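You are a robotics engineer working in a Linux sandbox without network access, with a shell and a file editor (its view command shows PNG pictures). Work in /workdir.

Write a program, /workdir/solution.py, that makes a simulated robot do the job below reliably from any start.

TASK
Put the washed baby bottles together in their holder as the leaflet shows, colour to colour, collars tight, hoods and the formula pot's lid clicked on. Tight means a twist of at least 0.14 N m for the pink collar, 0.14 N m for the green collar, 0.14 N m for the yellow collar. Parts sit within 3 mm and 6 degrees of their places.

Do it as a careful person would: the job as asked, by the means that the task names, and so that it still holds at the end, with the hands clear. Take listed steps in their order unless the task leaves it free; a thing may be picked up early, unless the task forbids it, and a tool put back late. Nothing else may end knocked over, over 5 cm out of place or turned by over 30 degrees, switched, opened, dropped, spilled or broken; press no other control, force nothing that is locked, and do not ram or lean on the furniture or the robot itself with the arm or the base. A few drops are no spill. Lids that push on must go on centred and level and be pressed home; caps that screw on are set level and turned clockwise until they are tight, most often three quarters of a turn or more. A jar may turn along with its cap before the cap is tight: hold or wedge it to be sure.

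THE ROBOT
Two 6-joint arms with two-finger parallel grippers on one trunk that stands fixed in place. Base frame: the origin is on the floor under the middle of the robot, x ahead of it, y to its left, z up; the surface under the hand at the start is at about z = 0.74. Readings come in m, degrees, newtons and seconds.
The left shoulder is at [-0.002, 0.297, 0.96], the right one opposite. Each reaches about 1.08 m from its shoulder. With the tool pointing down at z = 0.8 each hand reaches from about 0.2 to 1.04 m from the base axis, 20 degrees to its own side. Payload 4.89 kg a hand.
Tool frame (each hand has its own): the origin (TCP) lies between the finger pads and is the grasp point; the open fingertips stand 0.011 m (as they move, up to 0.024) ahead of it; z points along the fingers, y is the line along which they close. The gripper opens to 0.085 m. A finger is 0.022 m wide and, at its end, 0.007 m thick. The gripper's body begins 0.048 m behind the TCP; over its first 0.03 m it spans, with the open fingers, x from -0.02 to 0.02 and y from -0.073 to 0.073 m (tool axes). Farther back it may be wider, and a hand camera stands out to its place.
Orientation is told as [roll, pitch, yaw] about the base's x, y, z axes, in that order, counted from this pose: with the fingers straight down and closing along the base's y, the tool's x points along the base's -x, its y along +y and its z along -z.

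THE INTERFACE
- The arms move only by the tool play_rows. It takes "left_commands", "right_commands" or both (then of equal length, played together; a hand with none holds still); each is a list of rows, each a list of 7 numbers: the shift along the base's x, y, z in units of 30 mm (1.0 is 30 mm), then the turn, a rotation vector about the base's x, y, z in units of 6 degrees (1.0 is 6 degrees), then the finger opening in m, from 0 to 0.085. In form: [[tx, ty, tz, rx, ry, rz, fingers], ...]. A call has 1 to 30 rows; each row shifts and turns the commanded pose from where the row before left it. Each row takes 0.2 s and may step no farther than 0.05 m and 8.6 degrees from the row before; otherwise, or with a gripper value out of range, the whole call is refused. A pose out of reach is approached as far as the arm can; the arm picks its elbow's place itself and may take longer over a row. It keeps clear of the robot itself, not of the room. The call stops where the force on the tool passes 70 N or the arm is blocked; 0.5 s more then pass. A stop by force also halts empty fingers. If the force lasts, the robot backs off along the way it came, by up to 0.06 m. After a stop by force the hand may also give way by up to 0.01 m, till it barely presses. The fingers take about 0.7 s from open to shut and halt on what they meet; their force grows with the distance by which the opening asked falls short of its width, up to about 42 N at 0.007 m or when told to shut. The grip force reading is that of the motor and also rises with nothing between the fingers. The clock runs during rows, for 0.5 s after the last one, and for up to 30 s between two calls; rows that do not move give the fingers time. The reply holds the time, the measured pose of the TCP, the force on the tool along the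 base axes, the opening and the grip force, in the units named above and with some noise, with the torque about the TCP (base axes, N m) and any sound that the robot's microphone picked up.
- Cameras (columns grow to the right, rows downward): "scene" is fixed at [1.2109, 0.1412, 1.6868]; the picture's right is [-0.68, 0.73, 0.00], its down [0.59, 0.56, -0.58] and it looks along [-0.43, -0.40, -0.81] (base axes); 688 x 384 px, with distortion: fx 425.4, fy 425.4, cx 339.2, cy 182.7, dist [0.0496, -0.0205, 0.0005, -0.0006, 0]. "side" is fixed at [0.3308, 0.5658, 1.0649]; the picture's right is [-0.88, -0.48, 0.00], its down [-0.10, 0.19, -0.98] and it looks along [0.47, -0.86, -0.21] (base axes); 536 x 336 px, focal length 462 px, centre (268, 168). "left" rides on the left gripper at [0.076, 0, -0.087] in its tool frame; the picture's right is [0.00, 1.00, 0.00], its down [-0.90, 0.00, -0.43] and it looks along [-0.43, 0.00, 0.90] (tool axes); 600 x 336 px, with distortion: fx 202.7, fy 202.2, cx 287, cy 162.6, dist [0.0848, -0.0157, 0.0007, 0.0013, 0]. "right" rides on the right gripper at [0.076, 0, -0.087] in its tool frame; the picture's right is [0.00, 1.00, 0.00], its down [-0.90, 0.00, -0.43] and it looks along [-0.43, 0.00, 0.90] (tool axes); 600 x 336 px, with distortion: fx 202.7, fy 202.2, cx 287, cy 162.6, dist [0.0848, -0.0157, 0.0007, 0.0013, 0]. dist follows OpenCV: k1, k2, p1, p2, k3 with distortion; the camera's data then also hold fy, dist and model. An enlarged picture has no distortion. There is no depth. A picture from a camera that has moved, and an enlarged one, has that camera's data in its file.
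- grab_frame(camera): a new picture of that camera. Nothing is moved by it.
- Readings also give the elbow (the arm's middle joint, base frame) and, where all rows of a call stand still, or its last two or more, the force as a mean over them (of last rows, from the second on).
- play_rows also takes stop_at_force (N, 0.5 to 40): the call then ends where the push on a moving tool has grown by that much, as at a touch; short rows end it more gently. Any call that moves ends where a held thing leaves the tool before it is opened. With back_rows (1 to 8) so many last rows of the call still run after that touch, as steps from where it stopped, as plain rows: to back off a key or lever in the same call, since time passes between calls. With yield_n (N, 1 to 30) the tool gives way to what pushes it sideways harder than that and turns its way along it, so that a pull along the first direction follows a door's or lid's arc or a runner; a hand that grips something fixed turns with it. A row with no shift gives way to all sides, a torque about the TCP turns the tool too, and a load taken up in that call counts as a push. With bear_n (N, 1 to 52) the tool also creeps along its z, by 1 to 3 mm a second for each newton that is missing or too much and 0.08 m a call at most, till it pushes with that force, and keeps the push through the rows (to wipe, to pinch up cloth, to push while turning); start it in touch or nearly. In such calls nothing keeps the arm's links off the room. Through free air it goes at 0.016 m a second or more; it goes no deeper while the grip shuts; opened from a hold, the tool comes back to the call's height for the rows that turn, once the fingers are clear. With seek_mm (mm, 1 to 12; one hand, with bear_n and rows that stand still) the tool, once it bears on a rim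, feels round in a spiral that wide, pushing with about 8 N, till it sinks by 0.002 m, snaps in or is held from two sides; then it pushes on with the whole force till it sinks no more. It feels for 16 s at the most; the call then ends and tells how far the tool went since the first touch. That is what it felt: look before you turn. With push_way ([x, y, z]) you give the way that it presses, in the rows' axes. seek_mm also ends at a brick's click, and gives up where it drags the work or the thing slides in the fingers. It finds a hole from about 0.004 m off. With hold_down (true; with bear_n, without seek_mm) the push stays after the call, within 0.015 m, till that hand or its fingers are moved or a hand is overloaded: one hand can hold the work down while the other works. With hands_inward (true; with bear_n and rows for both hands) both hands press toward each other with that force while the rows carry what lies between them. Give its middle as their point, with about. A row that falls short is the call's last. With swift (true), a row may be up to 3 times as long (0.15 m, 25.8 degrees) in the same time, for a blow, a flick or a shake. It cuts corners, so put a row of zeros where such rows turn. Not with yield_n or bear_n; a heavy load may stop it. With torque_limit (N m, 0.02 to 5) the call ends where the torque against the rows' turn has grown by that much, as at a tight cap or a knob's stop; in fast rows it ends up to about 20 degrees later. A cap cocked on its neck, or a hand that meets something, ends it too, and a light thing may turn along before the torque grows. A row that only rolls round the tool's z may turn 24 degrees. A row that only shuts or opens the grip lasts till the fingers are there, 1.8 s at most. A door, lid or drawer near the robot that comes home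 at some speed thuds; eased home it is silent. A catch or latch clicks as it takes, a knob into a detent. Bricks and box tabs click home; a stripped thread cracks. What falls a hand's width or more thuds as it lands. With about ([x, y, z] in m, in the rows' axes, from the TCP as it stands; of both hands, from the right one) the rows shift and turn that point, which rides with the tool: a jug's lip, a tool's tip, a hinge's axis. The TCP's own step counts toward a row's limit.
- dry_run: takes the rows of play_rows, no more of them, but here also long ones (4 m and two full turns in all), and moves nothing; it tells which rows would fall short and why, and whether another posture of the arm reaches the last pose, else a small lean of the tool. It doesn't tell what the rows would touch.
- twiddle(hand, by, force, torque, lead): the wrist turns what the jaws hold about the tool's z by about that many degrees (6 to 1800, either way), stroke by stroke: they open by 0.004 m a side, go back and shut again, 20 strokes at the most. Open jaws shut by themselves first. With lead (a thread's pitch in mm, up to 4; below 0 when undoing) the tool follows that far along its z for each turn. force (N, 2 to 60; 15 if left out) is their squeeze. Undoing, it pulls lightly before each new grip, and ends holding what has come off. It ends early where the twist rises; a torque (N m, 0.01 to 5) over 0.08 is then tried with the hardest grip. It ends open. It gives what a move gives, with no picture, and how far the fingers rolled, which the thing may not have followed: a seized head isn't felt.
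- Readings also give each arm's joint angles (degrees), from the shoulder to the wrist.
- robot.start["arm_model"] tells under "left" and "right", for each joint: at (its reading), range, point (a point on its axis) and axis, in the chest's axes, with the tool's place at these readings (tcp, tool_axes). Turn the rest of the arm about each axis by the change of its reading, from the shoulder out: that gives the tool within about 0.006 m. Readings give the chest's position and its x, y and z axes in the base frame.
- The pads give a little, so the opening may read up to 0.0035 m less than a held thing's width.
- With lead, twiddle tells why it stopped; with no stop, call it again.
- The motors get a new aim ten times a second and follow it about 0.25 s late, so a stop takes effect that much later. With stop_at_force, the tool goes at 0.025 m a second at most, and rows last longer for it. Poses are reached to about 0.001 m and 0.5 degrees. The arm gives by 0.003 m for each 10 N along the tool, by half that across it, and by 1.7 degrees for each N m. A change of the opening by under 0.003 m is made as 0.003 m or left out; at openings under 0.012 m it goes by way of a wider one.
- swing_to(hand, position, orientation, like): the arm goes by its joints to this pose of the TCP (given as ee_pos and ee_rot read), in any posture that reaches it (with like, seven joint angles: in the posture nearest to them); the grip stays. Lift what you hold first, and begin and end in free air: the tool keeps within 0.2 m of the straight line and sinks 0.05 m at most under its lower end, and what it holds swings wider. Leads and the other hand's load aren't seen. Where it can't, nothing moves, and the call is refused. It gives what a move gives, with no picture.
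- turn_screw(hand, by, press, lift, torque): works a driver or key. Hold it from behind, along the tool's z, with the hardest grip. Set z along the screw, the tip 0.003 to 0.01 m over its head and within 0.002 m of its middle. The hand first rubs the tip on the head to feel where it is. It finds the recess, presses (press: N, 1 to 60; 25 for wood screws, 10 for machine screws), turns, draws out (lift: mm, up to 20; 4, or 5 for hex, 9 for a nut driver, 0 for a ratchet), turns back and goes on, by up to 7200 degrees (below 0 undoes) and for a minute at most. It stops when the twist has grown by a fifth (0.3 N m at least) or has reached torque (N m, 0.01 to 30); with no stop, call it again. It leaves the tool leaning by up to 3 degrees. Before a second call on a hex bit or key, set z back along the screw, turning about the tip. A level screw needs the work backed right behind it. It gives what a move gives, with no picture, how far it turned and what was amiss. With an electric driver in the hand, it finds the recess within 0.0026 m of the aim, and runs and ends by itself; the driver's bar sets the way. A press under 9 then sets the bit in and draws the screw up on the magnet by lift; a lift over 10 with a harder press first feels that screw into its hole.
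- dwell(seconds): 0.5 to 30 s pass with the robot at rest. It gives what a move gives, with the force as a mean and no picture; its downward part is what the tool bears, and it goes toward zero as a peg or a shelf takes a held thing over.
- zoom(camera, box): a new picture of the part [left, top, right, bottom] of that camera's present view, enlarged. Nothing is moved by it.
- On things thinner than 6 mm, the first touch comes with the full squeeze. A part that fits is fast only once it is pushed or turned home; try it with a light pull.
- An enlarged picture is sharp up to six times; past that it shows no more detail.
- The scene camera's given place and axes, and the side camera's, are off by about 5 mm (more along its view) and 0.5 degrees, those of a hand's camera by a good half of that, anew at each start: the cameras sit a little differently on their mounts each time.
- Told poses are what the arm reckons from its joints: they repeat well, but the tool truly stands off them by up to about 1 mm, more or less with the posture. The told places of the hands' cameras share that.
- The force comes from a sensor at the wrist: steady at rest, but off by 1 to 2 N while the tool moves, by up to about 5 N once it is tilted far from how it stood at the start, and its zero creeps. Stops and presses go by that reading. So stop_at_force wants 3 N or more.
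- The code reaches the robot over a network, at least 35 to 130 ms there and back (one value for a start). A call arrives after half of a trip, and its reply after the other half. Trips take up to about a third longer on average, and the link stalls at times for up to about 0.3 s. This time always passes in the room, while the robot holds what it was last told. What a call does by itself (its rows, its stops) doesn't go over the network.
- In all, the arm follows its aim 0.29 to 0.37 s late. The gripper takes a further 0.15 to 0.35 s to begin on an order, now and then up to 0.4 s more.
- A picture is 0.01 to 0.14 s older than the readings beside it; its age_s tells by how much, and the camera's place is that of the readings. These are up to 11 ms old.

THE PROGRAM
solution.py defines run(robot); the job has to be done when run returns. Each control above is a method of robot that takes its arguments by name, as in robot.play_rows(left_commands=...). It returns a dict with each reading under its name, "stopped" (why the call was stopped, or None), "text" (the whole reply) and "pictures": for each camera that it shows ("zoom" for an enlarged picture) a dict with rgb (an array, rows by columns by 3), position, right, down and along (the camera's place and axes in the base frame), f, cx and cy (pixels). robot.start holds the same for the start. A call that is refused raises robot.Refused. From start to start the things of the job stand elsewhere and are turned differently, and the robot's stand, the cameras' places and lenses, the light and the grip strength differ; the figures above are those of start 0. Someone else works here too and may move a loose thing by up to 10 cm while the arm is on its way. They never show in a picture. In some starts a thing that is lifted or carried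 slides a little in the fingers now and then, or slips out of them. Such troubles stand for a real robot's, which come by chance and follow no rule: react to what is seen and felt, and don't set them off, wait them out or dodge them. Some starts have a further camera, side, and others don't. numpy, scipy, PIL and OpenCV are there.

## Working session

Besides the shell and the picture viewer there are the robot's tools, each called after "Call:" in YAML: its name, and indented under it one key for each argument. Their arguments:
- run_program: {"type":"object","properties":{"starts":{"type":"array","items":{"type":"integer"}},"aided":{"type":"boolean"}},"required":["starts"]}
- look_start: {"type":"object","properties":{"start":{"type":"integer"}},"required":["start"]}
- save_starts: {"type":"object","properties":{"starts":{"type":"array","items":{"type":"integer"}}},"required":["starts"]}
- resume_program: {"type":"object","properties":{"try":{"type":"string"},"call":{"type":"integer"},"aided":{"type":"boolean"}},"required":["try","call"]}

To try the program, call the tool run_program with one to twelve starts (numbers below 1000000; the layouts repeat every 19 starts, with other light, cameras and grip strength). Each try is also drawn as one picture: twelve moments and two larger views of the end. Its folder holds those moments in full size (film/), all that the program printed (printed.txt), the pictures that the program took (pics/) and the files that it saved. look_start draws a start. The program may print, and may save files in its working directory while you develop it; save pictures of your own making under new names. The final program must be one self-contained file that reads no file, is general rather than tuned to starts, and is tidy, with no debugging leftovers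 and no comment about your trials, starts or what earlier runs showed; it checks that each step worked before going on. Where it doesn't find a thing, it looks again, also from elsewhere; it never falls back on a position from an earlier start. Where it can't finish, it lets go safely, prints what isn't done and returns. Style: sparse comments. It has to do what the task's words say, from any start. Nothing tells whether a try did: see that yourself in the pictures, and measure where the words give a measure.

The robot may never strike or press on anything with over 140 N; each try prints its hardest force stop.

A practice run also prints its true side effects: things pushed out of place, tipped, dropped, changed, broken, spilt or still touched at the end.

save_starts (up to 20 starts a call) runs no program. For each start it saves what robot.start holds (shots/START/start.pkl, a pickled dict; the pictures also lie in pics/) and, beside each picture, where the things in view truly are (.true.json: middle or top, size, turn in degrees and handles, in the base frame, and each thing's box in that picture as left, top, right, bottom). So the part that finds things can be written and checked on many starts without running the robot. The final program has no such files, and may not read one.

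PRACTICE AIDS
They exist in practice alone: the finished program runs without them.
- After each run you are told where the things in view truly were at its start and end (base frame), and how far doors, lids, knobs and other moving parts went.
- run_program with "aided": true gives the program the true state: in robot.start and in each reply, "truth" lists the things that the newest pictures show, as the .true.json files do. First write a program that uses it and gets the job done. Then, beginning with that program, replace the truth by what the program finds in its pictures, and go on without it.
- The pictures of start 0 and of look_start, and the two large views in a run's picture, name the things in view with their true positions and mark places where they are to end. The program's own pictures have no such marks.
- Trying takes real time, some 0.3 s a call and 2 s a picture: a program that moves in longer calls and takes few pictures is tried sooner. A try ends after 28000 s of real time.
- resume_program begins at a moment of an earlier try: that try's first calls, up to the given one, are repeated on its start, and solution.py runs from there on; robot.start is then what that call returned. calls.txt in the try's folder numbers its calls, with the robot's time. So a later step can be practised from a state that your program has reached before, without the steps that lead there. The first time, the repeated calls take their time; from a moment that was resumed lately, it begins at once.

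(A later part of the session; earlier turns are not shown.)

```bash
cd /workdir && ls && wc -l src/*.py solution.py && cat src/a.py
```

```text
__pycache__
cam.py
dbg.py
dev.py
dv.py
e1.py
e2.py
e3.py
e4.py
e5.py
e6.py
ec.py
ed.py
mk.py
p1.py
p2.py
p3.py
p4.py
p5.py
p6.py
p7.py
p8.py
pics
runs
shots
solution.py
src
src_027
src_030
st.py
start0
t1.py
t10.py
t11.py
t12.py
t13.py
t14.py
t15.py
t16.py
t17.py
t18.py
t19.py
t2.py
t20.py
t21.py
t22.py
t23.py
t24.py
t25.py
t26.py
t27.py
t28.py
t29.py
t3.py
t30.py
t31.py
t32.py
t33.py
t34.py
t35.py
t36.py
t37.py
t38.py
t39.py
t4.py
t40.py
t41.py
t42.py
t43.py
t44.py
t45.py
t5.py
t6.py
t7.py
t8.py
t9.py
tile.py
truth.py
v
   246 src/a.py
   341 src/b.py
   440 src/c.py
    26 src/cam0.py
   107 src/core0.py
   566 src/d.py
    98 src/fit0.py
  1668 solution.py
  3492 total
"""Puts the baby bottles and the formula pot together in their holder."""
from collections import Counter, namedtuple
from copy import copy
from itertools import chain, islice, product

import cv2
import numpy as np
from scipy.ndimage import map_coordinates
from scipy.spatial.transform import Rotation

TABLE = 0.74
UP = np.array([0.0, 0.0, 1.0])

# Outlines of the parts: (radius, height) from the foot up.
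PROFILES = {
    'bottle': [(0.0225, 0), (0.025, 0.0025), (0.025, 0.084), (0.0235, 0.089), (0.0172, 0.097), (0.0172, 0.11)],
    'tube': [(0.003, 0), (0.004, 0.002), (0.004, 0.066), (0.0135, 0.078), (0.0135, 0.08), (0.017, 0.08),
             (0.017, 0.083), (0.0108, 0.083), (0.0108, 0.092), (0.0098, 0.093)],
    'teat': [(0.0165, 0), (0.0165, 0.003), (0.013, 0.003), (0.013, 0.011), (0.0118, 0.017), (0.009, 0.0215),
             (0.0055, 0.026), (0.005, 0.029), (0.0056, 0.033), (0.0036, 0.038)],
    'collar': [(0.023, 0), (0.023, 0.012), (0.0208, 0.012), (0.0208, 0.019), (0.02, 0.02)],
    'hood': [(0.0235, 0), (0.0235, 0.037), (0.0222, 0.042), (0.018, 0.046)],
    'pot': [(0.023, 0), (0.025, 0.002), (0.025, 0.062)],
    'lid': [(0.027, 0), (0.027, 0.012), (0.026, 0.013)],
    'ring': [(0.0313, 0), (0.0313, 0.0001)],
}
# How far down a part the fingers reach, and its width there.
BITES = {'bottle': (0.054, 0.05), 'tube': (0.072, 0.033), 'teat': (0.005, 0.026), 'collar': (0.003, 0.048),
         'hood': (0.014, 0.048), 'pot': (0.035, 0.05), 'lid': (0.002, 0.054)}
# Height of each part's foot over the table once it is fitted.
SEATS = {'bottle': 0.006, 'tube': 0.036, 'teat': 0.119, 'collar': 0.105, 'hood': 0.117, 'pot': 0.006, 'lid': 0.06}
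CARRIERS = {'teat': 'tube', 'collar': 'teat', 'hood': 'collar'}
WELLS = {'pink': 0.12, 'green': 0.04, 'yellow': -0.04, 'purple': -0.12}
# How far from upright, in degrees, a part lies on its side, and how far it may lean and still fall upright.
LYING = {'tube': 80.5, 'teat': 110}
RIGHTING = {'bottle': 12, 'teat': 30, 'collar': 35, 'hood': 25, 'pot': 25, 'lid': 35}
HOLDER = np.array([0.086, 0.33, 0.0323])
RACK, RACK_HOLES = np.array([0.045, 0.169, 0.045]), (-0.062, 0, 0.062)
OWN_COLOURS = {'tube': 'blue', 'teat': 'amber'}
STEPS = [(kind, well) for kind in ('bottle', 'tube', 'teat', 'collar', 'hood')
         for well in ('pink', 'green', 'yellow')] + [('pot', 'purple'), ('lid', 'purple')]

# The workplace, counted from the holder's middle: boxes as x0, x1, y0, y1, height.
WALLS = [(-1.5, 0.6, -0.7, -0.425, 2), (0.38, 0.6, -0.7, 1.5, 2)]
TAP_BOARD = (-0.125, -0.025, 0.385, 0.53, 0.015)
CLUTTER = [TAP_BOARD, (-0.102, -0.048, 0.423, 0.477, 0.1),
           (-0.087, -0.057, 0.45, 0.6, 0.085), (0.018, 0.068, 0.39, 0.44, 0.025), (0.015, 0.075, 0.47, 0.67, 0.05),
           (0.105, 0.135, 0.42, 0.55, 0.02), (-0.16, -0.12, 0.555, 0.595, 0.06), (-0.4, -0.1, 0.63, 0.9, 0.04)]
LEAFLETS = [(-0.21, 0.21), (0.328, 0.747)]
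LEAFLET_FEET, LEAFLET_LEAN, LEAFLET_LENGTH = np.arange(0.15, 0.19, 0.002), np.radians(30), 0.31
TABLE_EDGES = np.array([[-0.4, -0.42], [0.37, 0.56]])


class Trouble(Exception):
    """A step did not go as it should."""


# ---------------------------------------------------------------- geometry

def rot(axis, angle):
    angle = np.asarray(angle, float)
    i, j = (axis + 1) % 3, (axis + 2) % 3
    R = np.zeros(angle.shape + (3, 3))
    R[..., axis, axis] = 1
    R[..., i, i] = R[..., j, j] = np.cos(angle)
    R[..., j, i], R[..., i, j] = np.sin(angle), -np.sin(angle)
    return R


def turn(vector):
    return Rotation.from_rotvec(vector).as_matrix()


def rotvec(R):
    return Rotation.from_matrix(R).as_rotvec()


def pose(point, R=np.eye(3)):
    point = np.asarray(point, float)
    T = np.zeros(np.broadcast_shapes(point.shape[:-1], R.shape[:-2]) + (4, 4))
    T[..., :3, :3], T[..., :3, 3], T[..., 3, 3] = R, point, 1
    return T


def shifted(T, shift):
    return pose(T[..., :3, 3] + shift, T[..., :3, :3])


def backed(T, distance):
    return shifted(T, -distance * T[..., :3, 2])


def turned(T, R, centre):
    return pose(centre + R @ (T[:3, 3] - centre), R @ T[:3, :3])


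def apply(T, points):
    return points @ np.swapaxes(T[..., :3, :3], -1, -2) + T[..., None, :3, 3]


def between(A, B):
    return B[:3, 3] - A[:3, 3], rotvec(B[:3, :3] @ A[:3, :3].T)


def norm(v):
    return np.linalg.norm(v, axis=-1)


def box(frame, x0, x1, y0, y1, height):
    return frame @ pose([(x0 + x1) / 2, (y0 + y1) / 2, 0]), np.array([(x1 - x0) / 2, (y1 - y0) / 2, height])


def gap(points, solids):
    """Distance to the nearest solid. A solid is a pose and half sizes: three for a box, two for a cylinder."""
    nearest = np.ones(points.shape[:-1])
    for T, half in solids:
        d = (points - T[:3, 3]) @ T[:3, :3]
        over = [np.abs(d[..., k]) for k in range(3)] if len(half) == 3 else \
            [np.hypot(d[..., 0], d[..., 1]), np.abs(d[..., 2])]
        over = [o - h for o, h in zip(over, half)]
        outside = np.sqrt(sum(np.maximum(o, 0) ** 2 for o in over))
        nearest = np.minimum(nearest, outside + np.minimum(np.max(over, 0), 0))
    return nearest


class Part:
    """A round part. Its frame has its origin at the foot, z along the axis and y level."""

    def __init__(self, kind, colour, foot, axis=UP, hidden=0.0):
        self.kind, self.colour, self.hidden, self.certainty = kind, colour, hidden, 0.0
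        self.radius, self.length = np.max(PROFILES[kind], axis=0)
        self.move(foot, axis)

    def move(self, foot, axis):
        self.foot, self.axis = np.array(foot, float), np.array(axis, float)
        self.heading = np.arctan2(axis[1], axis[0])
        self.tilt = np.arctan2(np.hypot(axis[0], axis[1]), axis[2])
        self.frame = pose(foot, rot(2, self.heading) @ rot(1, self.tilt))
        self.middle = self.at(self.length / 2)

    def at(self, height):
        return self.foot + self.axis * height

    def copy(self, shift=0.0):
        return Part(self.kind, self.colour, self.foot + shift, self.axis, self.hidden)

    def carried(self, T):
        return Part(self.kind, self.colour, T[:3, :3] @ self.foot + T[:3, 3], T[:3, :3] @ self.axis, self.hidden)

    def profile(self):
        """The outline of what shows; the hidden length at the foot is left out."""
        profile = np.array(PROFILES[self.kind], float)
        first = (np.interp(self.hidden, profile[:, 1], profile[:, 0]), self.hidden)
        return np.array([first] + [p for p in profile if p[1] > self.hidden])

    def solids(self):
        spans = {'tube': [(0.004, 0, 0.07), (0.017, 0.07, 0.093)], 'teat': [(0.0165, 0, 0.02), (0.007, 0.02, 0.038)]}
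        return [(shifted(self.frame, self.axis * (low + high) / 2), np.array([radius, (high - low) / 2]))
                for radius, low, high in spans.get(self.kind, [(self.radius, 0, self.length)])]

    def spheres(self):
        if self.kind == 'tube':
            return np.array([(0, 0, z, 0.006) for z in np.arange(0.004, 0.07, 0.01)] + [(0, 0, 0.082, 0.017)])
        r = min(0.012, self.length / 2)
        return np.array([((self.radius - r) * np.cos(a), (self.radius - r) * np.sin(a), z, r + 0.001)
                         for z in np.linspace(r, self.length - r, int(self.length / 0.02) + 1)
                         for a in np.arange(8) * np.pi / 4])


def resting(kind, colour, spot, tilt=0, heading=0.0):
    """A part that rests on the table with its middle over the spot, its axis tilted by so many degrees."""
    part = Part(kind, colour, np.zeros(3), rot(2, heading) @ rot(1, np.radians(tilt)) @ UP)
    lowest = (np.array(PROFILES[kind]) @ [-np.sin(part.tilt), np.cos(part.tilt)]).min()
    return part.copy(np.append(spot[:2] - part.middle[:2], TABLE - lowest))


# ---------------------------------------------------------------- the arms

MIRROR = {'right': np.array([1.0, 1, 1]), 'left': np.array([1.0, -1, 1])}
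SHOULDER = np.array([0.06, -0.42, 0.96])
UPPER_ARM, FOREARM, WRIST_1, WRIST_2, WRIST_3 = 0.425, 0.392, 0.134, 0.1, 0.242
JOINT_RANGE = np.radians([[-100, -60, 8, -50, 20, -168], [100, 106, 156, 262, 160, 168]])
FLANGE = np.array([[-1.0, 0, 0], [0, 0, 1], [0, 1, 0]])
CAMERA = np.array([0.076, 0, -0.087])


def tool_axes(yaw, slant=0.0):
    """Fingers down, slanted towards the heading yaw, with the camera on the other side."""
    return rot(2, yaw) @ rot(1, -np.asarray(slant, float)) @ np.diag([-1.0, 1, -1])


def forward(hand, q):
    """The tool's pose, and spheres (centres, radii) round the arm's links."""
    m = MIRROR[hand]
    R1 = rot(2, q[..., 0])
    R2 = R1 @ rot(1, q[..., 1])
    R3 = R2 @ rot(1, q[..., 2])
    R4 = R3 @ rot(1, -q[..., 3])
    R = R4 @ rot(0, -q[..., 4]) @ rot(1, q[..., 5]) @ FLANGE
    inward, fore = R1[..., 1], R3[..., 2]
    elbow = SHOULDER + UPPER_ARM * R2[..., 2]
    first = elbow + FOREARM * fore
    second = first + WRIST_1 * inward
    third = second + WRIST_2 * R4[..., 0]
    links = [(elbow + 0.03 * inward, 0.07), (elbow + 0.15 * inward, 0.075), (first - 0.012 * inward, 0.053),
             (first + 0.06 * inward, 0.048), (second - 0.015 * R4[..., 0], 0.055), (third, 0.05),
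             (third - 0.02 * R[..., 2], 0.053)] + [(first - d * fore, 0.052) for d in (0.06, 0.13, 0.2, 0.28)]
    T = pose((third + WRIST_3 * R[..., 2]) * m, m[:, None] * R * m)
    return T, np.stack([c * m for c, _ in links], -2), np.array([r for _, r in links])


def inverse(hand, T):
    """Joint angles with the elbow up; NaN where the pose is out of reach."""
    m = MIRROR[hand]
    R = m[:, None] * T[..., :3, :3] * m
    wrist = T[..., :3, 3] * m - WRIST_3 * R[..., 2] - SHOULDER
    out = np.hypot(wrist[..., 0], wrist[..., 1])
    with np.errstate(invalid='ignore'):
        q1 = np.arctan2(wrist[..., 1], wrist[..., 0]) - np.arcsin(WRIST_1 / out)
        R = rot(2, -q1) @ R
        q5 = np.arccos(np.clip(R[..., 1, 2], -1, 1))
        pitch = np.arctan2(-R[..., 0, 2], -R[..., 2, 2])
        r = np.sqrt(out ** 2 - WRIST_1 ** 2) - WRIST_2 * np.cos(pitch)
        z = wrist[..., 2] + WRIST_2 * np.sin(pitch)
        q3 = np.arccos((r * r + z * z - UPPER_ARM ** 2 - FOREARM ** 2) / (2 * UPPER_ARM * FOREARM))
        q2 = np.arctan2(r, z) - np.arctan2(FOREARM * np.sin(q3), UPPER_ARM + FOREARM * np.cos(q3))
        roll = rot(0, q5) @ rot(1, -pitch) @ R @ FLANGE.T
        q = np.stack([q1, q2, q3, q2 + q3 - pitch, q5, np.arctan2(roll[..., 0, 2], roll[..., 0, 0])], -1)
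        return np.where(((q >= JOINT_RANGE[0]) & (q <= JOINT_RANGE[1])).all(-1, keepdims=True), q, np.nan)


def fingertip(opening):
    """How far the fingertips stand ahead of the TCP."""
    return np.sqrt(0.0575 ** 2 - (opening / 2 - 0.0055) ** 2) - 0.033


def gripper_spheres(opening):
    """Spheres (x, y, z, radius) round the gripper in the tool frame; those of the pads come first."""
    y, tip = opening / 2, fingertip(opening)
    finger = [(0.006, y + 0.0035, tip - 0.005, 0.0055), (0.006, y + 0.004, tip - 0.015, 0.0065),
              (0.006, y + 0.007, tip - 0.028, 0.009), (0.008, y + 0.012, tip - 0.042, 0.012),
              (0.006, y + 0.022, tip - 0.052, 0.012), (0.005, y / 2 + 0.041, tip - 0.068, 0.013),
              (0.005, y / 5 + 0.051, tip - 0.091, 0.014)]
    body = [(0, 0.018, -0.069, 0.022), (0, -0.018, -0.069, 0.022), (0, 0, -0.112, 0.04), (0, 0, -0.145, 0.043),
            (0, 0, -0.19, 0.046), (0.081, 0, -0.092, 0.021), (0.052, 0, -0.105, 0.018), (-0.04, 0, -0.097, 0.023)]
    return np.array([(i * a, j * b, z, r) for a, b, z, r in finger for i in (1, -1) for j in (1, -1)] + body)
```

```bash
cd /workdir && cat src/d.py
```

```text
# ---------------------------------------------------------------- moving

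class Arm:
    def __init__(self, robot, readings, hand):
        self.robot, self.readings, self.hand = robot, readings, hand
        self.opening, self.mount, self.calibrated, self.white = 0.085, np.eye(4), False, None
        self.held, self.heard, self.idle_force = None, '', np.zeros(3)

    def read(self, name):
        return np.array(self.readings[f'{self.hand}_{name}'], float)

    @property
    def pose(self):
        R = Rotation.from_euler('xyz', self.read('ee_rot'), degrees=True).as_matrix()
        return pose(self.read('ee_pos'), R @ tool_axes(0))

    @property
    def joints(self):
        return np.radians(np.delete(self.read('joint angles'), 2))

    def load(self):
        """Spheres round the held part, in the tool frame."""
        if self.held is None:
            return None
        spheres = self.held.spheres()
        return np.c_[apply(self.held.frame, spheres[:, :3]), spheres[:, 3]]

    def play(self, poses=(), opening=None, rest=1, step=0.045, **options):
        """Goes through the poses and rests for some rows. Returns why it stopped early, or None."""
        self.opening = self.opening if opening is None else float(opening)
        rows, last = [], self.pose
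        for T in poses:
            shift, spin = between(last, T)
            n = int(max(norm(shift) / step, np.degrees(norm(spin)) / 8.3)) + 1
            rows += [np.r_[shift / n / 0.03, np.degrees(spin) / n / 6, self.opening].tolist()] * n
            last = T
        rows += [[0.0] * 6 + [self.opening]] * rest
        for first in range(0, len(rows), 30):
            try:
                reply = self.robot.play_rows(**{self.hand + '_commands': rows[first:first + 30]}, **options)
            except self.robot.Refused as refusal:
                raise Trouble(f'a move was refused: {refusal}')
            self.readings.update(reply)
            self.heard += ' '.join(line for line in reply['text'].splitlines() if line.startswith('heard'))
            if reply['stopped']:
                if self.held and 'left the tool' in reply['stopped']:
                    self.held = None
                    raise Trouble('the part slipped out of the fingers')
                return reply['stopped']
        return None

    def off(self, T):
        shift, spin = between(self.pose, T)
        return max(norm(shift), 0.08 * norm(spin))

    def go(self, poses, opening=None, **options):
        """Like play, but the hand has to get there."""
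        stopped = self.play(poses, opening, **options)
        if not stopped and 0.006 < self.off(poses[-1]) < 0.04:
            note('  short of aim', 1000 * (self.pose - poses[-1])[:3, 3])
            stopped = self.play(poses[-1:], step=0.01)
        if stopped or self.off(poses[-1]) > 0.012:
            raise Trouble(f'the {self.hand} arm did not get there: {stopped}')

    def follow(self, path, opening=None):
        poses = []
        for a, b in zip(path[:-1], path[1:]):
            if np.abs(b - a).max() > 1e-4:
                fine = forward(self.hand, np.linspace(a, b, 200))[0]
                shifts = norm(np.diff(fine[:, :3, 3], axis=0))
                spins = norm(rotvec(fine[1:, :3, :3] @ fine[:-1, :3, :3].transpose(0, 2, 1)))
                rows = np.cumsum(np.maximum(shifts / 0.04, np.degrees(spins) / 7.8))
                marks = np.linspace(0, rows[-1], int(rows[-1]) + 2)[1:]
                poses += list(fine[np.minimum(np.searchsorted(rows, marks) + 1, 199)]) + [fine[-1]]
        if poses:
            self.go(poses, opening)

    def settle(self, T):
        for _ in range(3):
            if self.off(T) < 0.0004:
                break
            self.go([T])

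    def grip(self, opening=0.0):
        if self.play(opening=opening):
            self.play()

    def lower(self, T, past=0.002):
        """Goes straight down to the pose T, or till it touches. Returns how far above T it stays."""
        self.idle_force = self.read('force')
        self.play([shifted(T, -UP * past)], step=0.003, stop_at_force=4)
        return self.above(T)

    def press(self, force, poses=(), rest=4, way=-UP, **options):
        self.play(poses, rest=rest, bear_n=force, push_way=way.tolist(), **options)

    def clicked(self):
        return 'snap' in self.heard or 'click' in self.heard

    def above(self, T):
        return self.pose[2, 3] - T[2, 3]

    def ease(self):
        """Takes the push off what is under the hand."""
        push = self.read('force')[2] - self.idle_force[2]
        if push > 3:
            self.play([shifted(self.pose, UP * 0.0003 * (push - 1))], rest=0)

    def look(self):
        reply = self.robot.grab_frame(camera=self.hand)
        view = View(reply['pictures'][self.hand], self.mount, self.white)
        self.white = view.white
        spheres = gripper_spheres(float(np.clip(self.read('gripper_width'), 0, 0.085)))[:-6]
        view.cover(apply(self.pose, spheres[:, :3]), spheres[:, 3] + 0.001)
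        return view


# ---------------------------------------------------------------- the job

# Places to look at for loose parts, counted from the holder's middle, each with the camera's heading.
SURVEY = [(-0.2, -0.15, 0), (-0.03, -0.27, -90), (0.12, -0.22, -15), (0.12, 0.22, 15), (-0.03, 0.28, 75), (-0.2, 0.17, 15)]
LOOKOUTS = [('left', PARKED['left']), ('right', PARKED['right']), ('right', pose([0.6, -0.15, 1.13], tool_axes(0)))]
# The thread's pitch, the turn that runs a collar down it, the small turns after that, and the twist sought.
PITCH, FREE_RUN, NUDGE, TIGHT = 0.003, np.radians(600), np.radians(6), 0.21
# The length at the foot of a fitted part that does not show.
SUNK = {'bottle': 0.035, 'pot': 0.03, 'tube': 0.08}
# How far over its seat a part may come to rest: when it has gone in, and when it is only caught on an edge.
LANDINGS = {'bottle': (0.012, 0.035), 'tube': (0.025, 0.025), 'collar': (0.0085, 0.023), 'hood': (0.0045, 0.014),
            'pot': (0.012, 0.035), 'lid': (0.0035, 0.012)}
# Finger openings for a teat: to carry it, to leave it round enough to centre itself, and to let it drop.
TEAT_FIRM, TEAT_LIGHT, TEAT_FREE = 0.0195, 0.0228, 0.029
TEAT_SEARCH = 0.0022 * np.array([(0, 0, 0), (1, 0, 0), (-1, 0, 0), (0, 1, 0), (0, -1, 0), (1, 1, 0), (-1, -1, 0),
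                                 (1, -1, 0), (-1, 1, 0)])
SNAPPING = ('hood', 'lid')
ATTEMPTS = 9


class Job:
    def __init__(self, robot):
        self.robot, readings = robot, dict(robot.start)
        self.arms = {hand: Arm(robot, readings, hand) for hand in MIRROR}
        self.right, self.active = self.arms['right'], self.arms['left']
        self.world = self.planner = self.plan = self.lost_at = None
        self.done = set()

    def travel(self, arm, T, opening=None):
        if self.active is not arm:
            self.travel(self.active, PARKED[self.active.hand])
            self.active = arm
        widest = max(opening or 0, arm.read('gripper_width'))
        arm.follow(self.planner.route(arm.hand, T, min(widest, 0.085), arm.load()), opening)

    def look_at(self, point, distance, yaw, hands=('right',)):
        for hand in hands:
            T = self.planner.viewpoint(hand, point, distance, np.radians(yaw), 0.085)
            if T is not None:
                self.travel(self.arms[hand], T, 0.085)
                return self.arms[hand].look()
        raise Trouble('a place cannot be looked at')

    def spot(self):
        """Finds the holder roughly, if need be with the arms out of the way."""
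        views, lookouts = [View(picture) for picture in self.robot.start['pictures'].values()], list(LOOKOUTS)
        while True:
            holder, score = spot_holder(views)
            note('spot', holder[:2, 3], score)
            if score > 0.55:
                return holder
            if not lookouts:
                raise Trouble('the holder is nowhere to be seen')
            hand, T = lookouts.pop(0)
            self.arms[hand].go([T])
            views += [self.arms[hand].look(), View(self.robot.grab_frame(camera='scene')['pictures']['scene'])]

    def calibrate(self, arm):
        """Learns from the holder's rings how the arm's camera sits on the hand, and returns the views taken."""
        world, leading = self.world, arm is self.right
        for _ in range(3):
            views = []
            for y, distance, yaw in ((0, 0.33, 0), (0.03, 0.2, -80), (-0.03, 0.2, 80), (0, 0.22, 0)):
                views.append(self.look_at(apply(world.holder, np.array([[0, y, HOLDER[2]]]))[0], distance, yaw, [arm.hand]))
                if leading and len(views) == 1:
                    world.holder = spot_holder(views)[0]
            bare = [view.without(world.fitted.values()) for view in views]
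            holder, mount, share = fit_holder(bare, world.holder, np.eye(4), find_holder=leading, find_mount=True)
            note('holder', arm.hand, holder[:2, 3], share, mount[:3, 3], rotvec(mount[:3, :3]))
            if share > (0.8 if leading else 0.5):
                world.holder, arm.mount, arm.calibrated = holder, mount, True
                for view in views:
                    view.remount(mount)
                return views
        raise Trouble('the holder cannot be measured')

    def prepare(self):
        world = self.world = World(self.spot())
        self.planner = Planner(world, lambda hand: self.arms[hand].joints)
        views = self.calibrate(self.right)
        world.room = world.holder
        views += self.survey()
        world.furnish([spot_leaflet(views, world.room, *ends) for ends in LEAFLETS])
        world.rack = spot_rack(views)[0]
        world.observe(views)

    def survey(self, distance=0.38, turn_by=0):
        points = apply(self.world.room, np.array(SURVEY) * [1, 1, 0])
        return [self.look_at(point, distance, yaw + turn_by, MIRROR) for point, (_, _, yaw) in zip(points, SURVEY)]

    def find(self, kind, well):
        """The loose parts that would do. If none is known, it looks where one was lost, then all round."""
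        searches = [lambda: [], lambda: [self.look_at(self.lost_at, 0.33, yaw, MIRROR) for yaw in (-40, 40)], self.survey,
                    lambda: self.survey(0.28, 60)]
        for search in searches if self.lost_at is not None else searches[:1] + searches[2:]:
            views = search()
            if views:
                self.world.observe(views)
            parts = [part for part in self.world.loose if (part.kind, part.colour) == (kind, OWN_COLOURS.get(kind, well))]
            if parts:
                return parts
        raise Trouble('the part is nowhere to be seen')

    def approach(self, plan, replan):
        """Looks at the part from close by, and plans anew for where it is, till the hand stands ready over it."""
        for looks in range(4):
            arm, near = self.arms[plan.hand], backed(plan.grasp, standoff(plan.part))
            if looks and arm.off(near) < 0.012:
                arm.go([near], plan.bite.opening)
                break
            if not arm.calibrated:
                self.calibrate(arm)
            self.travel(arm, near, plan.bite.opening)
            if looks == 3:
                break
            self.lost_at = plan.part.middle
            same = [part for part in self.world.observe([arm.look()])
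                    if (part.kind, part.colour) == (plan.part.kind, plan.part.colour) and norm(part.middle - self.lost_at) < 0.03]
            if not same:
                self.world.loose = [part for part in self.world.loose if part is not plan.part]
                raise Trouble('the part is not where it was')
            plan = replan(same[0])
            if plan is None or plan.part is not same[0]:
                raise Trouble('the part is hemmed in')
        return plan

    def take(self, plan):
        arm, part, bite = self.arms[plan.hand], plan.part, plan.bite
        note('take', plan.hand, part.kind, part.colour, part.middle, part.certainty, versus(arm, part), 'open', bite.opening, 'slant', np.degrees(plan.slant), plan.fits, bite.skew or '')
        arm.play([plan.grasp], step=0.005, stop_at_force=5)
        if arm.off(plan.grasp) > 0.004:
            raise Trouble('the fingers met something')
        arm.settle(plan.grasp)
        arm.grip(TEAT_FIRM if part.kind == 'teat' else 0.0)
        note('  width', arm.read('gripper_width'), arm.read('grasp_force'))
        width = TEAT_FIRM + 0.002 if part.kind == 'teat' else max(bite.width - 0.001, 0.0055)
        if abs(arm.read('gripper_width') - width) > 0.0045 or arm.read('grasp_force') < 2:
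            raise Trouble('the fingers did not close on the part')
        self.world.loose.remove(part)
        swing = np.linalg.inv(hold(letting_go(bite), 0, plan.slant)) @ hold(bite, 0, plan.slant)
        self.plan, arm.held = plan, part.carried(swing @ np.linalg.inv(plan.grasp))
        arm.go([shifted(plan.grasp, UP * lift(part))], step=0.01, rest=0)

    def aim(self, arm, view, goal):
        """Sees how the part sits in the fingers, and gives the pose that brings it to the goal."""
        T, plan = arm.pose, self.plan
        prior = arm.held.carried(T)
        if view.filling(prior) < 0.25:
            arm.held = None
            raise Trouble('the part is not in the fingers')
        sigma = [0.001, 0.0001, 0.001, 0.03, 0.03, 0.03] if goal.kind == 'tube' else [0.0002, 0.00005, 0.0006, 0.001, 0.002, 0.001]
        fits = [fit([view], prior.copy(-UP * slide), sigma, T[:3, :3], plan.bite.reach, (0.004, 0.003, 0.002, 0.0012))
                for slide in (0, 0.003, 0.006, 0.009, 0.013, -0.004, -0.008)]
        part, share = max(fits, key=lambda f: f[1] - 15 * norm(f[0].middle - prior.middle))
        note('  in hand', share, view.filling(prior), 1000 * (part.middle - prior.middle), 'prior', versus(arm, prior), 'fit', versus(arm, part))
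        arm.held = part.carried(np.linalg.inv(T))
        part = arm.held.carried(plan.place)
        return shifted(turned(plan.place, turn(np.cross(part.axis, goal.axis)), part.foot), goal.foot - part.foot)

    def let_go(self, arm):
        arm.ease()
        T, self.lost_at, arm.held = arm.pose, arm.pose[:3, 3], None
        arm.play(opening=letting_go(self.plan.bite).opening)
        arm.go([backed(T, standoff(self.plan.part))], step=0.015)

    def set_down(self):
        plan, arm = self.plan, self.arms[self.plan.hand]
        self.travel(arm, shifted(plan.place, UP * 0.03))
        T = self.aim(arm, arm.look(), plan.goal)
        arm.go([shifted(T, UP * 0.015)])
        short = arm.lower(T, 0.003)
        note('  set down', plan.goal.middle, short)
        self.world.loose.append(settled(plan.goal))
        self.let_go(arm)

    def track(self, views, guess=None):
        """Follows the holder by its rings, as it may shift under the work."""
        world, held = self.world, [self.right.held.carried(self.right.pose)] if self.right.held else []
        bare = [view.without([*world.fitted.values(), *held]) for view in views]
        holder, _, share = fit_holder(bare, world.holder if guess is None else guess, self.right.mount)
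        note('  track', share, 1000 * (holder - world.holder)[:2, 3])
        if share > 0.5:
            world.move_holder(holder)
        return share > 0.5

    def confirm(self, views, part, least_share=0.3):
        """Tells whether a part on top of its stack is there, and notes just where."""
        shown = Part(part.kind, part.colour, part.foot, hidden=SUNK.get(part.kind, 0.0))
        seen, share = fit(views, shown, [0.0005, 0.0005, 0, 0, 0, 0], reaches=(0.003, 0.002, 0.0012))
        if share > 0.2 or least_share < 0.35: note('  confirm', part.kind, share, 1000 * (seen.foot - part.foot)[:2], versus(None, seen))
        if share > least_share and norm(seen.foot - part.foot) < 0.004:
            part.move(seen.foot, UP)
        return share > least_share

    def insert(self, well):
        arm, kind = self.right, self.plan.part.kind
        self.travel(arm, shifted(self.plan.place, UP * (ENTRIES[kind] + 0.03)))
        view = arm.look()
        if not self.track([view]) and kind != 'tube':
            raise Trouble('the holder is not where it was')
        if kind == 'teat' and not self.confirm([view.without([arm.held.carried(arm.pose)])], self.world.fitted['tube', well]):
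            raise Trouble('the vent tube is not in its bottle')
        goal = self.world.seat(kind, well)
        T = self.aim(arm, view, goal)
        arm.go([shifted(T, UP * (ENTRIES[kind] + 0.006))])
        arm.settle(shifted(T, UP * (ENTRIES[kind] + 0.006)))
        if not (self.seat_teat(T) if kind == 'teat' else self.land(kind, T)):
            arm.go([shifted(arm.pose, UP * (ENTRIES[kind] + 0.02 - arm.above(T)))], step=0.01)
            raise Trouble('the part does not go into its place')
        if kind == 'collar':
            goal.move(np.append(arm.held.carried(arm.pose).foot[:2], goal.foot[2]), UP)
        self.world.fitted[kind, well] = goal
        self.let_go(arm)

    def finish(self, kind, well):
        """Makes fast a part that has been let go on its seat, and checks it."""
        arm, high = self.right, 0.0
        if kind == 'tube' or kind in SNAPPING and not arm.clicked():
            high = self.tap(kind, well, 5 if kind == 'tube' else 32)
        if kind == 'collar':
            self.screw(well)
            high = self.tap(kind, well, 4, 0.033)
        if high < -0.005:
            del self.world.fitted[kind, well]
            raise Trouble('the part has come off')
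        if high > (0.0015 if kind in SNAPPING else 0.003) and not (kind in SNAPPING and arm.clicked()):
            raise Trouble('the part stands too high')
        if kind in CARRIERS.values():
            view = arm.look()
            self.track([view])
            if not self.confirm([view], self.world.fitted[kind, well]) and kind != 'collar':
                raise Trouble('the part did not stay in its place')
        self.done.add((kind, well))

    def land(self, kind, T):
        """Lowers the held part onto its seat, and tells whether it got there."""
        arm, (home, caught) = self.right, LANDINGS[kind]
        short = arm.lower(T, 0.002 if kind == 'tube' else 0.008)
        note('  lowered', short, arm.read('force') - arm.idle_force)
        if not -0.007 < short < caught:
            return False
        for width in (3, 5, 5):
            if arm.above(T) < home or arm.clicked():
                break
            arm.press(6, seek_mm=width)
            note('  seek', arm.above(T), 1000 * (arm.pose - T)[:2, 3], (arm.readings['stopped'] or '')[30:60])
        if kind in SNAPPING:
            for force in (12, 18, 23):
                if not arm.clicked():
                    arm.press(force, rest=5)
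                    note('  pressed', arm.above(T), force, arm.heard)
        return arm.above(T) < home or arm.clicked()

    def seat_teat(self, T):
        """Squeezed, a teat does not go over the vent tube: the fingers slacken, let it drop, and feel for its flange."""
        arm, level = self.right, shifted(T, UP * (self.plan.place[2, 3] - T[2, 3]))
        if arm.lower(shifted(T, UP * 0.014), 0) > 0.004:
            return False
        arm.held = None
        for k, shift in enumerate(TEAT_SEARCH):
            if k:
                arm.go([shifted(arm.pose, UP * 0.003)])
            arm.grip(TEAT_LIGHT)
            if k:
                arm.go([shifted(arm.pose, UP * (0.014 - arm.above(level))), shifted(level, shift + UP * 0.014)], step=0.003)
            w = arm.read('gripper_width')
            low = arm.lower(shifted(level if k else T, shift))
            note('  lowered', low, w)
            arm.ease()
            arm.play(opening=TEAT_FREE, rest=2)
            high = arm.lower(shifted(level, shift), 0.004)
            note('  flange', high + 0.002, k, arm.read('force') - arm.idle_force)
            if high < 0.0015:
                break
        return True

    def tap(self, kind, well, force, opening=0.0):
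        """Presses on a part's top with the fingertips, and returns how much too high it stands."""
        arm, part = self.right, self.world.fitted[kind, well]
        T = self.planner.pressing(part.at(part.length), opening, self.world.stack(well))
        self.travel(arm, shifted(T, UP * 0.05), opening)
        arm.go([shifted(T, UP * 0.02)])
        for options in ({}, {'seek_mm': 3}) if arm.lower(T, 0.007) > -0.005 else ():
            arm.press(force, rest=4 + force // 5, **options)
            arm.ease()
            if arm.above(T) < 0.003 or opening:
                break
        high = arm.above(T)
        note('  tap', high, kind)
        arm.go([shifted(arm.pose, UP * 0.055)], step=0.02)
        return high

    def screw(self, well):
        """Turns the collar stroke by stroke till it is tight."""
        collar = self.world.fitted['collar', well].copy(UP * PITCH * FREE_RUN / (2 * np.pi))
        arm, opening = self.right, bites(collar)[1].opening
        start, length = self.planner.stroke(collar, self.world.stack(well))
        self.travel(arm, backed(start, 0.055), opening)
        arm.play([start], step=0.005, stop_at_force=5)
        if arm.off(start) > 0.004:
            raise Trouble('the fingers met something')
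        total, tight = 0.0, 0
        while tight < 3 and total < 2 * FREE_RUN:
            arm.settle(start)
            idle = arm.read('ft_torque')
            arm.play(opening=0.0)
            if total < FREE_RUN - 0.1:
                angle = min(length, FREE_RUN - total)
                sunk = self.run_down(collar, angle)
                collar, start = collar.copy(-UP * sunk), shifted(start, -UP * sunk)
            else:
                twists = self.tighten(collar, length, idle, 3 - tight)
                angle, tight = len(twists) * NUDGE, tight + sum(twist > TIGHT for twist in twists)
            total += angle
            arm.ease()
            arm.play(opening=opening)
            arm.go([turned(start, rot(2, -a), collar.foot) for a in np.linspace(angle, 0, int(angle / 0.13) + 2)])
        arm.go([backed(start, 0.055)], step=0.015)
        if tight < 3:
            raise Trouble('the collar does not get tight')

    def run_down(self, collar, angle):
        """Turns the gripped collar down its thread, and returns how far it sank."""
        arm = self.right
        level = arm.pose
        arm.press(7)
        top = shifted(level, UP * arm.above(level))
        arm.press(7, [shifted(turned(top, rot(2, -a), collar.foot), -UP * PITCH * a / (2 * np.pi))
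                      for a in np.linspace(0, angle, int(angle / 0.13) + 2)[1:]], rest=3)
        note('  stroke', np.degrees(angle), -arm.above(top), arm.read('ft_torque'), arm.read('gripper_width'), arm.readings['stopped'])
        return np.clip(-arm.above(top), 0, 0.0005 + PITCH * angle / (2 * np.pi))

    def tighten(self, collar, length, idle, wanted):
        """Wedges the bottle in its well by leaning it, and nudges the collar on. Returns the twists felt."""
        arm, leans = self.right, np.linspace(0, LEAN, 7)[1:]
        leaned = self.planner.leaned(pose(collar.foot), collar, LEAN)
        centre, axis = leaned[:3, 3], leaned[:3, 2]
        arm.press(15, [self.planner.leaned(arm.pose, collar, a) for a in leans], way=-axis)
        twists = []
        while (len(twists) + 1) * NUDGE < min(length, 2.5) and sum(twist > TIGHT for twist in twists) < wanted:
            arm.press(15, [turned(arm.pose, turn(-axis * NUDGE * k / 3), centre) for k in (1, 2, 3)], 2, -axis)
            twists.append((arm.read('ft_torque') - idle + np.cross(arm.pose[:3, 3] - centre, arm.read('force'))) @ axis)
        note('  twists', np.round(twists, 2))
        arm.press(8, [self.planner.leaned(arm.pose, collar, -a) for a in leans])
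        return twists

    def recover(self, well):
        """Frees the hand after a step has gone wrong, and looks the holder over."""
        arm = self.active
        if arm.held is None:
            self.lost_at = np.append(arm.pose[:2, 3], TABLE)
            arm.play(opening=min(0.085, max(arm.opening, arm.read('gripper_width') + 0.01)))
            arm.play([backed(arm.pose, 0.05)], step=0.01)
        else:
            arm.play([shifted(arm.pose, UP * 0.02)], step=0.01)
            self.plan = self.planner.putting_down(self.plan, well)
            self.set_down()
        self.review()

    def review(self):
        """Follows the holder if it has shifted, and notes what has dropped into its place or come off."""
        world = self.world
        views = [self.look_at(world.holder[:3, 3] + UP * 0.08, 0.26, yaw) for yaw in (-20, 20)]
        if not self.track(views) and not self.track(views, spot_holder(views)[0]):
            raise Trouble('the holder is not where it was')
        for well in WELLS:
            due = first(world.seat(*step) for step in STEPS if step[1] == well and step not in world.fitted)
            if due and self.confirm(views, due, 0.4):
                world.fitted[due.kind, well] = due
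            for top in reversed(world.stack(well)):
                if top.kind not in OWN_COLOURS or self.confirm(views, top):
                    break
                del world.fitted[top.kind, well]
        self.done &= set(world.fitted)
        world.observe(views)

    def attempt(self, action, well, *details):
        try:
            return action(well, *details)
        except Trouble as trouble:
            print(f'At the {well} well: {trouble}.')
            note('TROUBLE', well, details, trouble)
        for _ in range(3):
            try:
                return self.recover(well)
            except Trouble as trouble:
                print(f'While putting that right: {trouble}.')
                note('TROUBLE in recovery', trouble)
        if self.active.held:
            raise Trouble('a part cannot be put down')

    def add(self, well, kind):
        def replan(part):
            wanted = (part.kind, part.colour) == (kind, OWN_COLOURS.get(kind, well))
            return self.planner.best([part], well) if wanted else self.planner.staging(part, well)

        self.right.heard = ''
        if (kind, well) not in self.world.fitted:
            self.take(self.approach(self.planner.best(self.find(kind, well), well), replan))
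            if not self.plan.fits:
                return self.set_down()
            self.right.heard = ''
            self.insert(well)
        self.finish(kind, well)

    def bring_out(self, well):
        """Moves a part that the bottles would shut in, while the way to it is still open."""
        complete = {step: self.world.seat(*step) for step in STEPS}
        plan = first(self.planner.staging(part, well) for part in self.world.loose
                     if part.kind != 'bottle' and not self.planner.graspable(part, [], complete))
        if plan:
            self.take(self.approach(plan, lambda part: self.planner.staging(part, well)))
            self.set_down()

    def work(self):
        for _ in range(3):
            self.attempt(self.bring_out, 'green')
        tries = Counter()
        while True:
            stuck = {well for kind, well in STEPS if tries[kind, well] >= ATTEMPTS and (kind, well) not in self.done}
            step = first(step for step in STEPS if step not in self.done and step[1] not in stuck)
            if step is None:
                return
            tries[step] += 1
            checkpoint(self)
            self.attempt(self.add, *step[::-1])

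    def stand_clear(self):
        """Lets down whatever is still held, and takes the hand away from the work."""
        arm = self.active
        if arm.held:
            arm.lower(shifted(arm.pose, UP * (TABLE - arm.pose[2, 3])))
            self.let_go(arm)
        if self.planner:
            self.travel(arm, PARKED[arm.hand])


def run(robot):
    job = Job(robot)
    for stages in ((job.prepare, job.work), (job.stand_clear,)):
        try:
            for stage in stages:
                stage()
        except Trouble as trouble:
            print(f'Stopping: {trouble}.')
    left = [f'{kind} in the {well} well' for kind, well in STEPS if (kind, well) not in job.done]
    print('Not done: ' + ', '.join(left) + '.' if left else 'The bottles and the pot are put together.')
```

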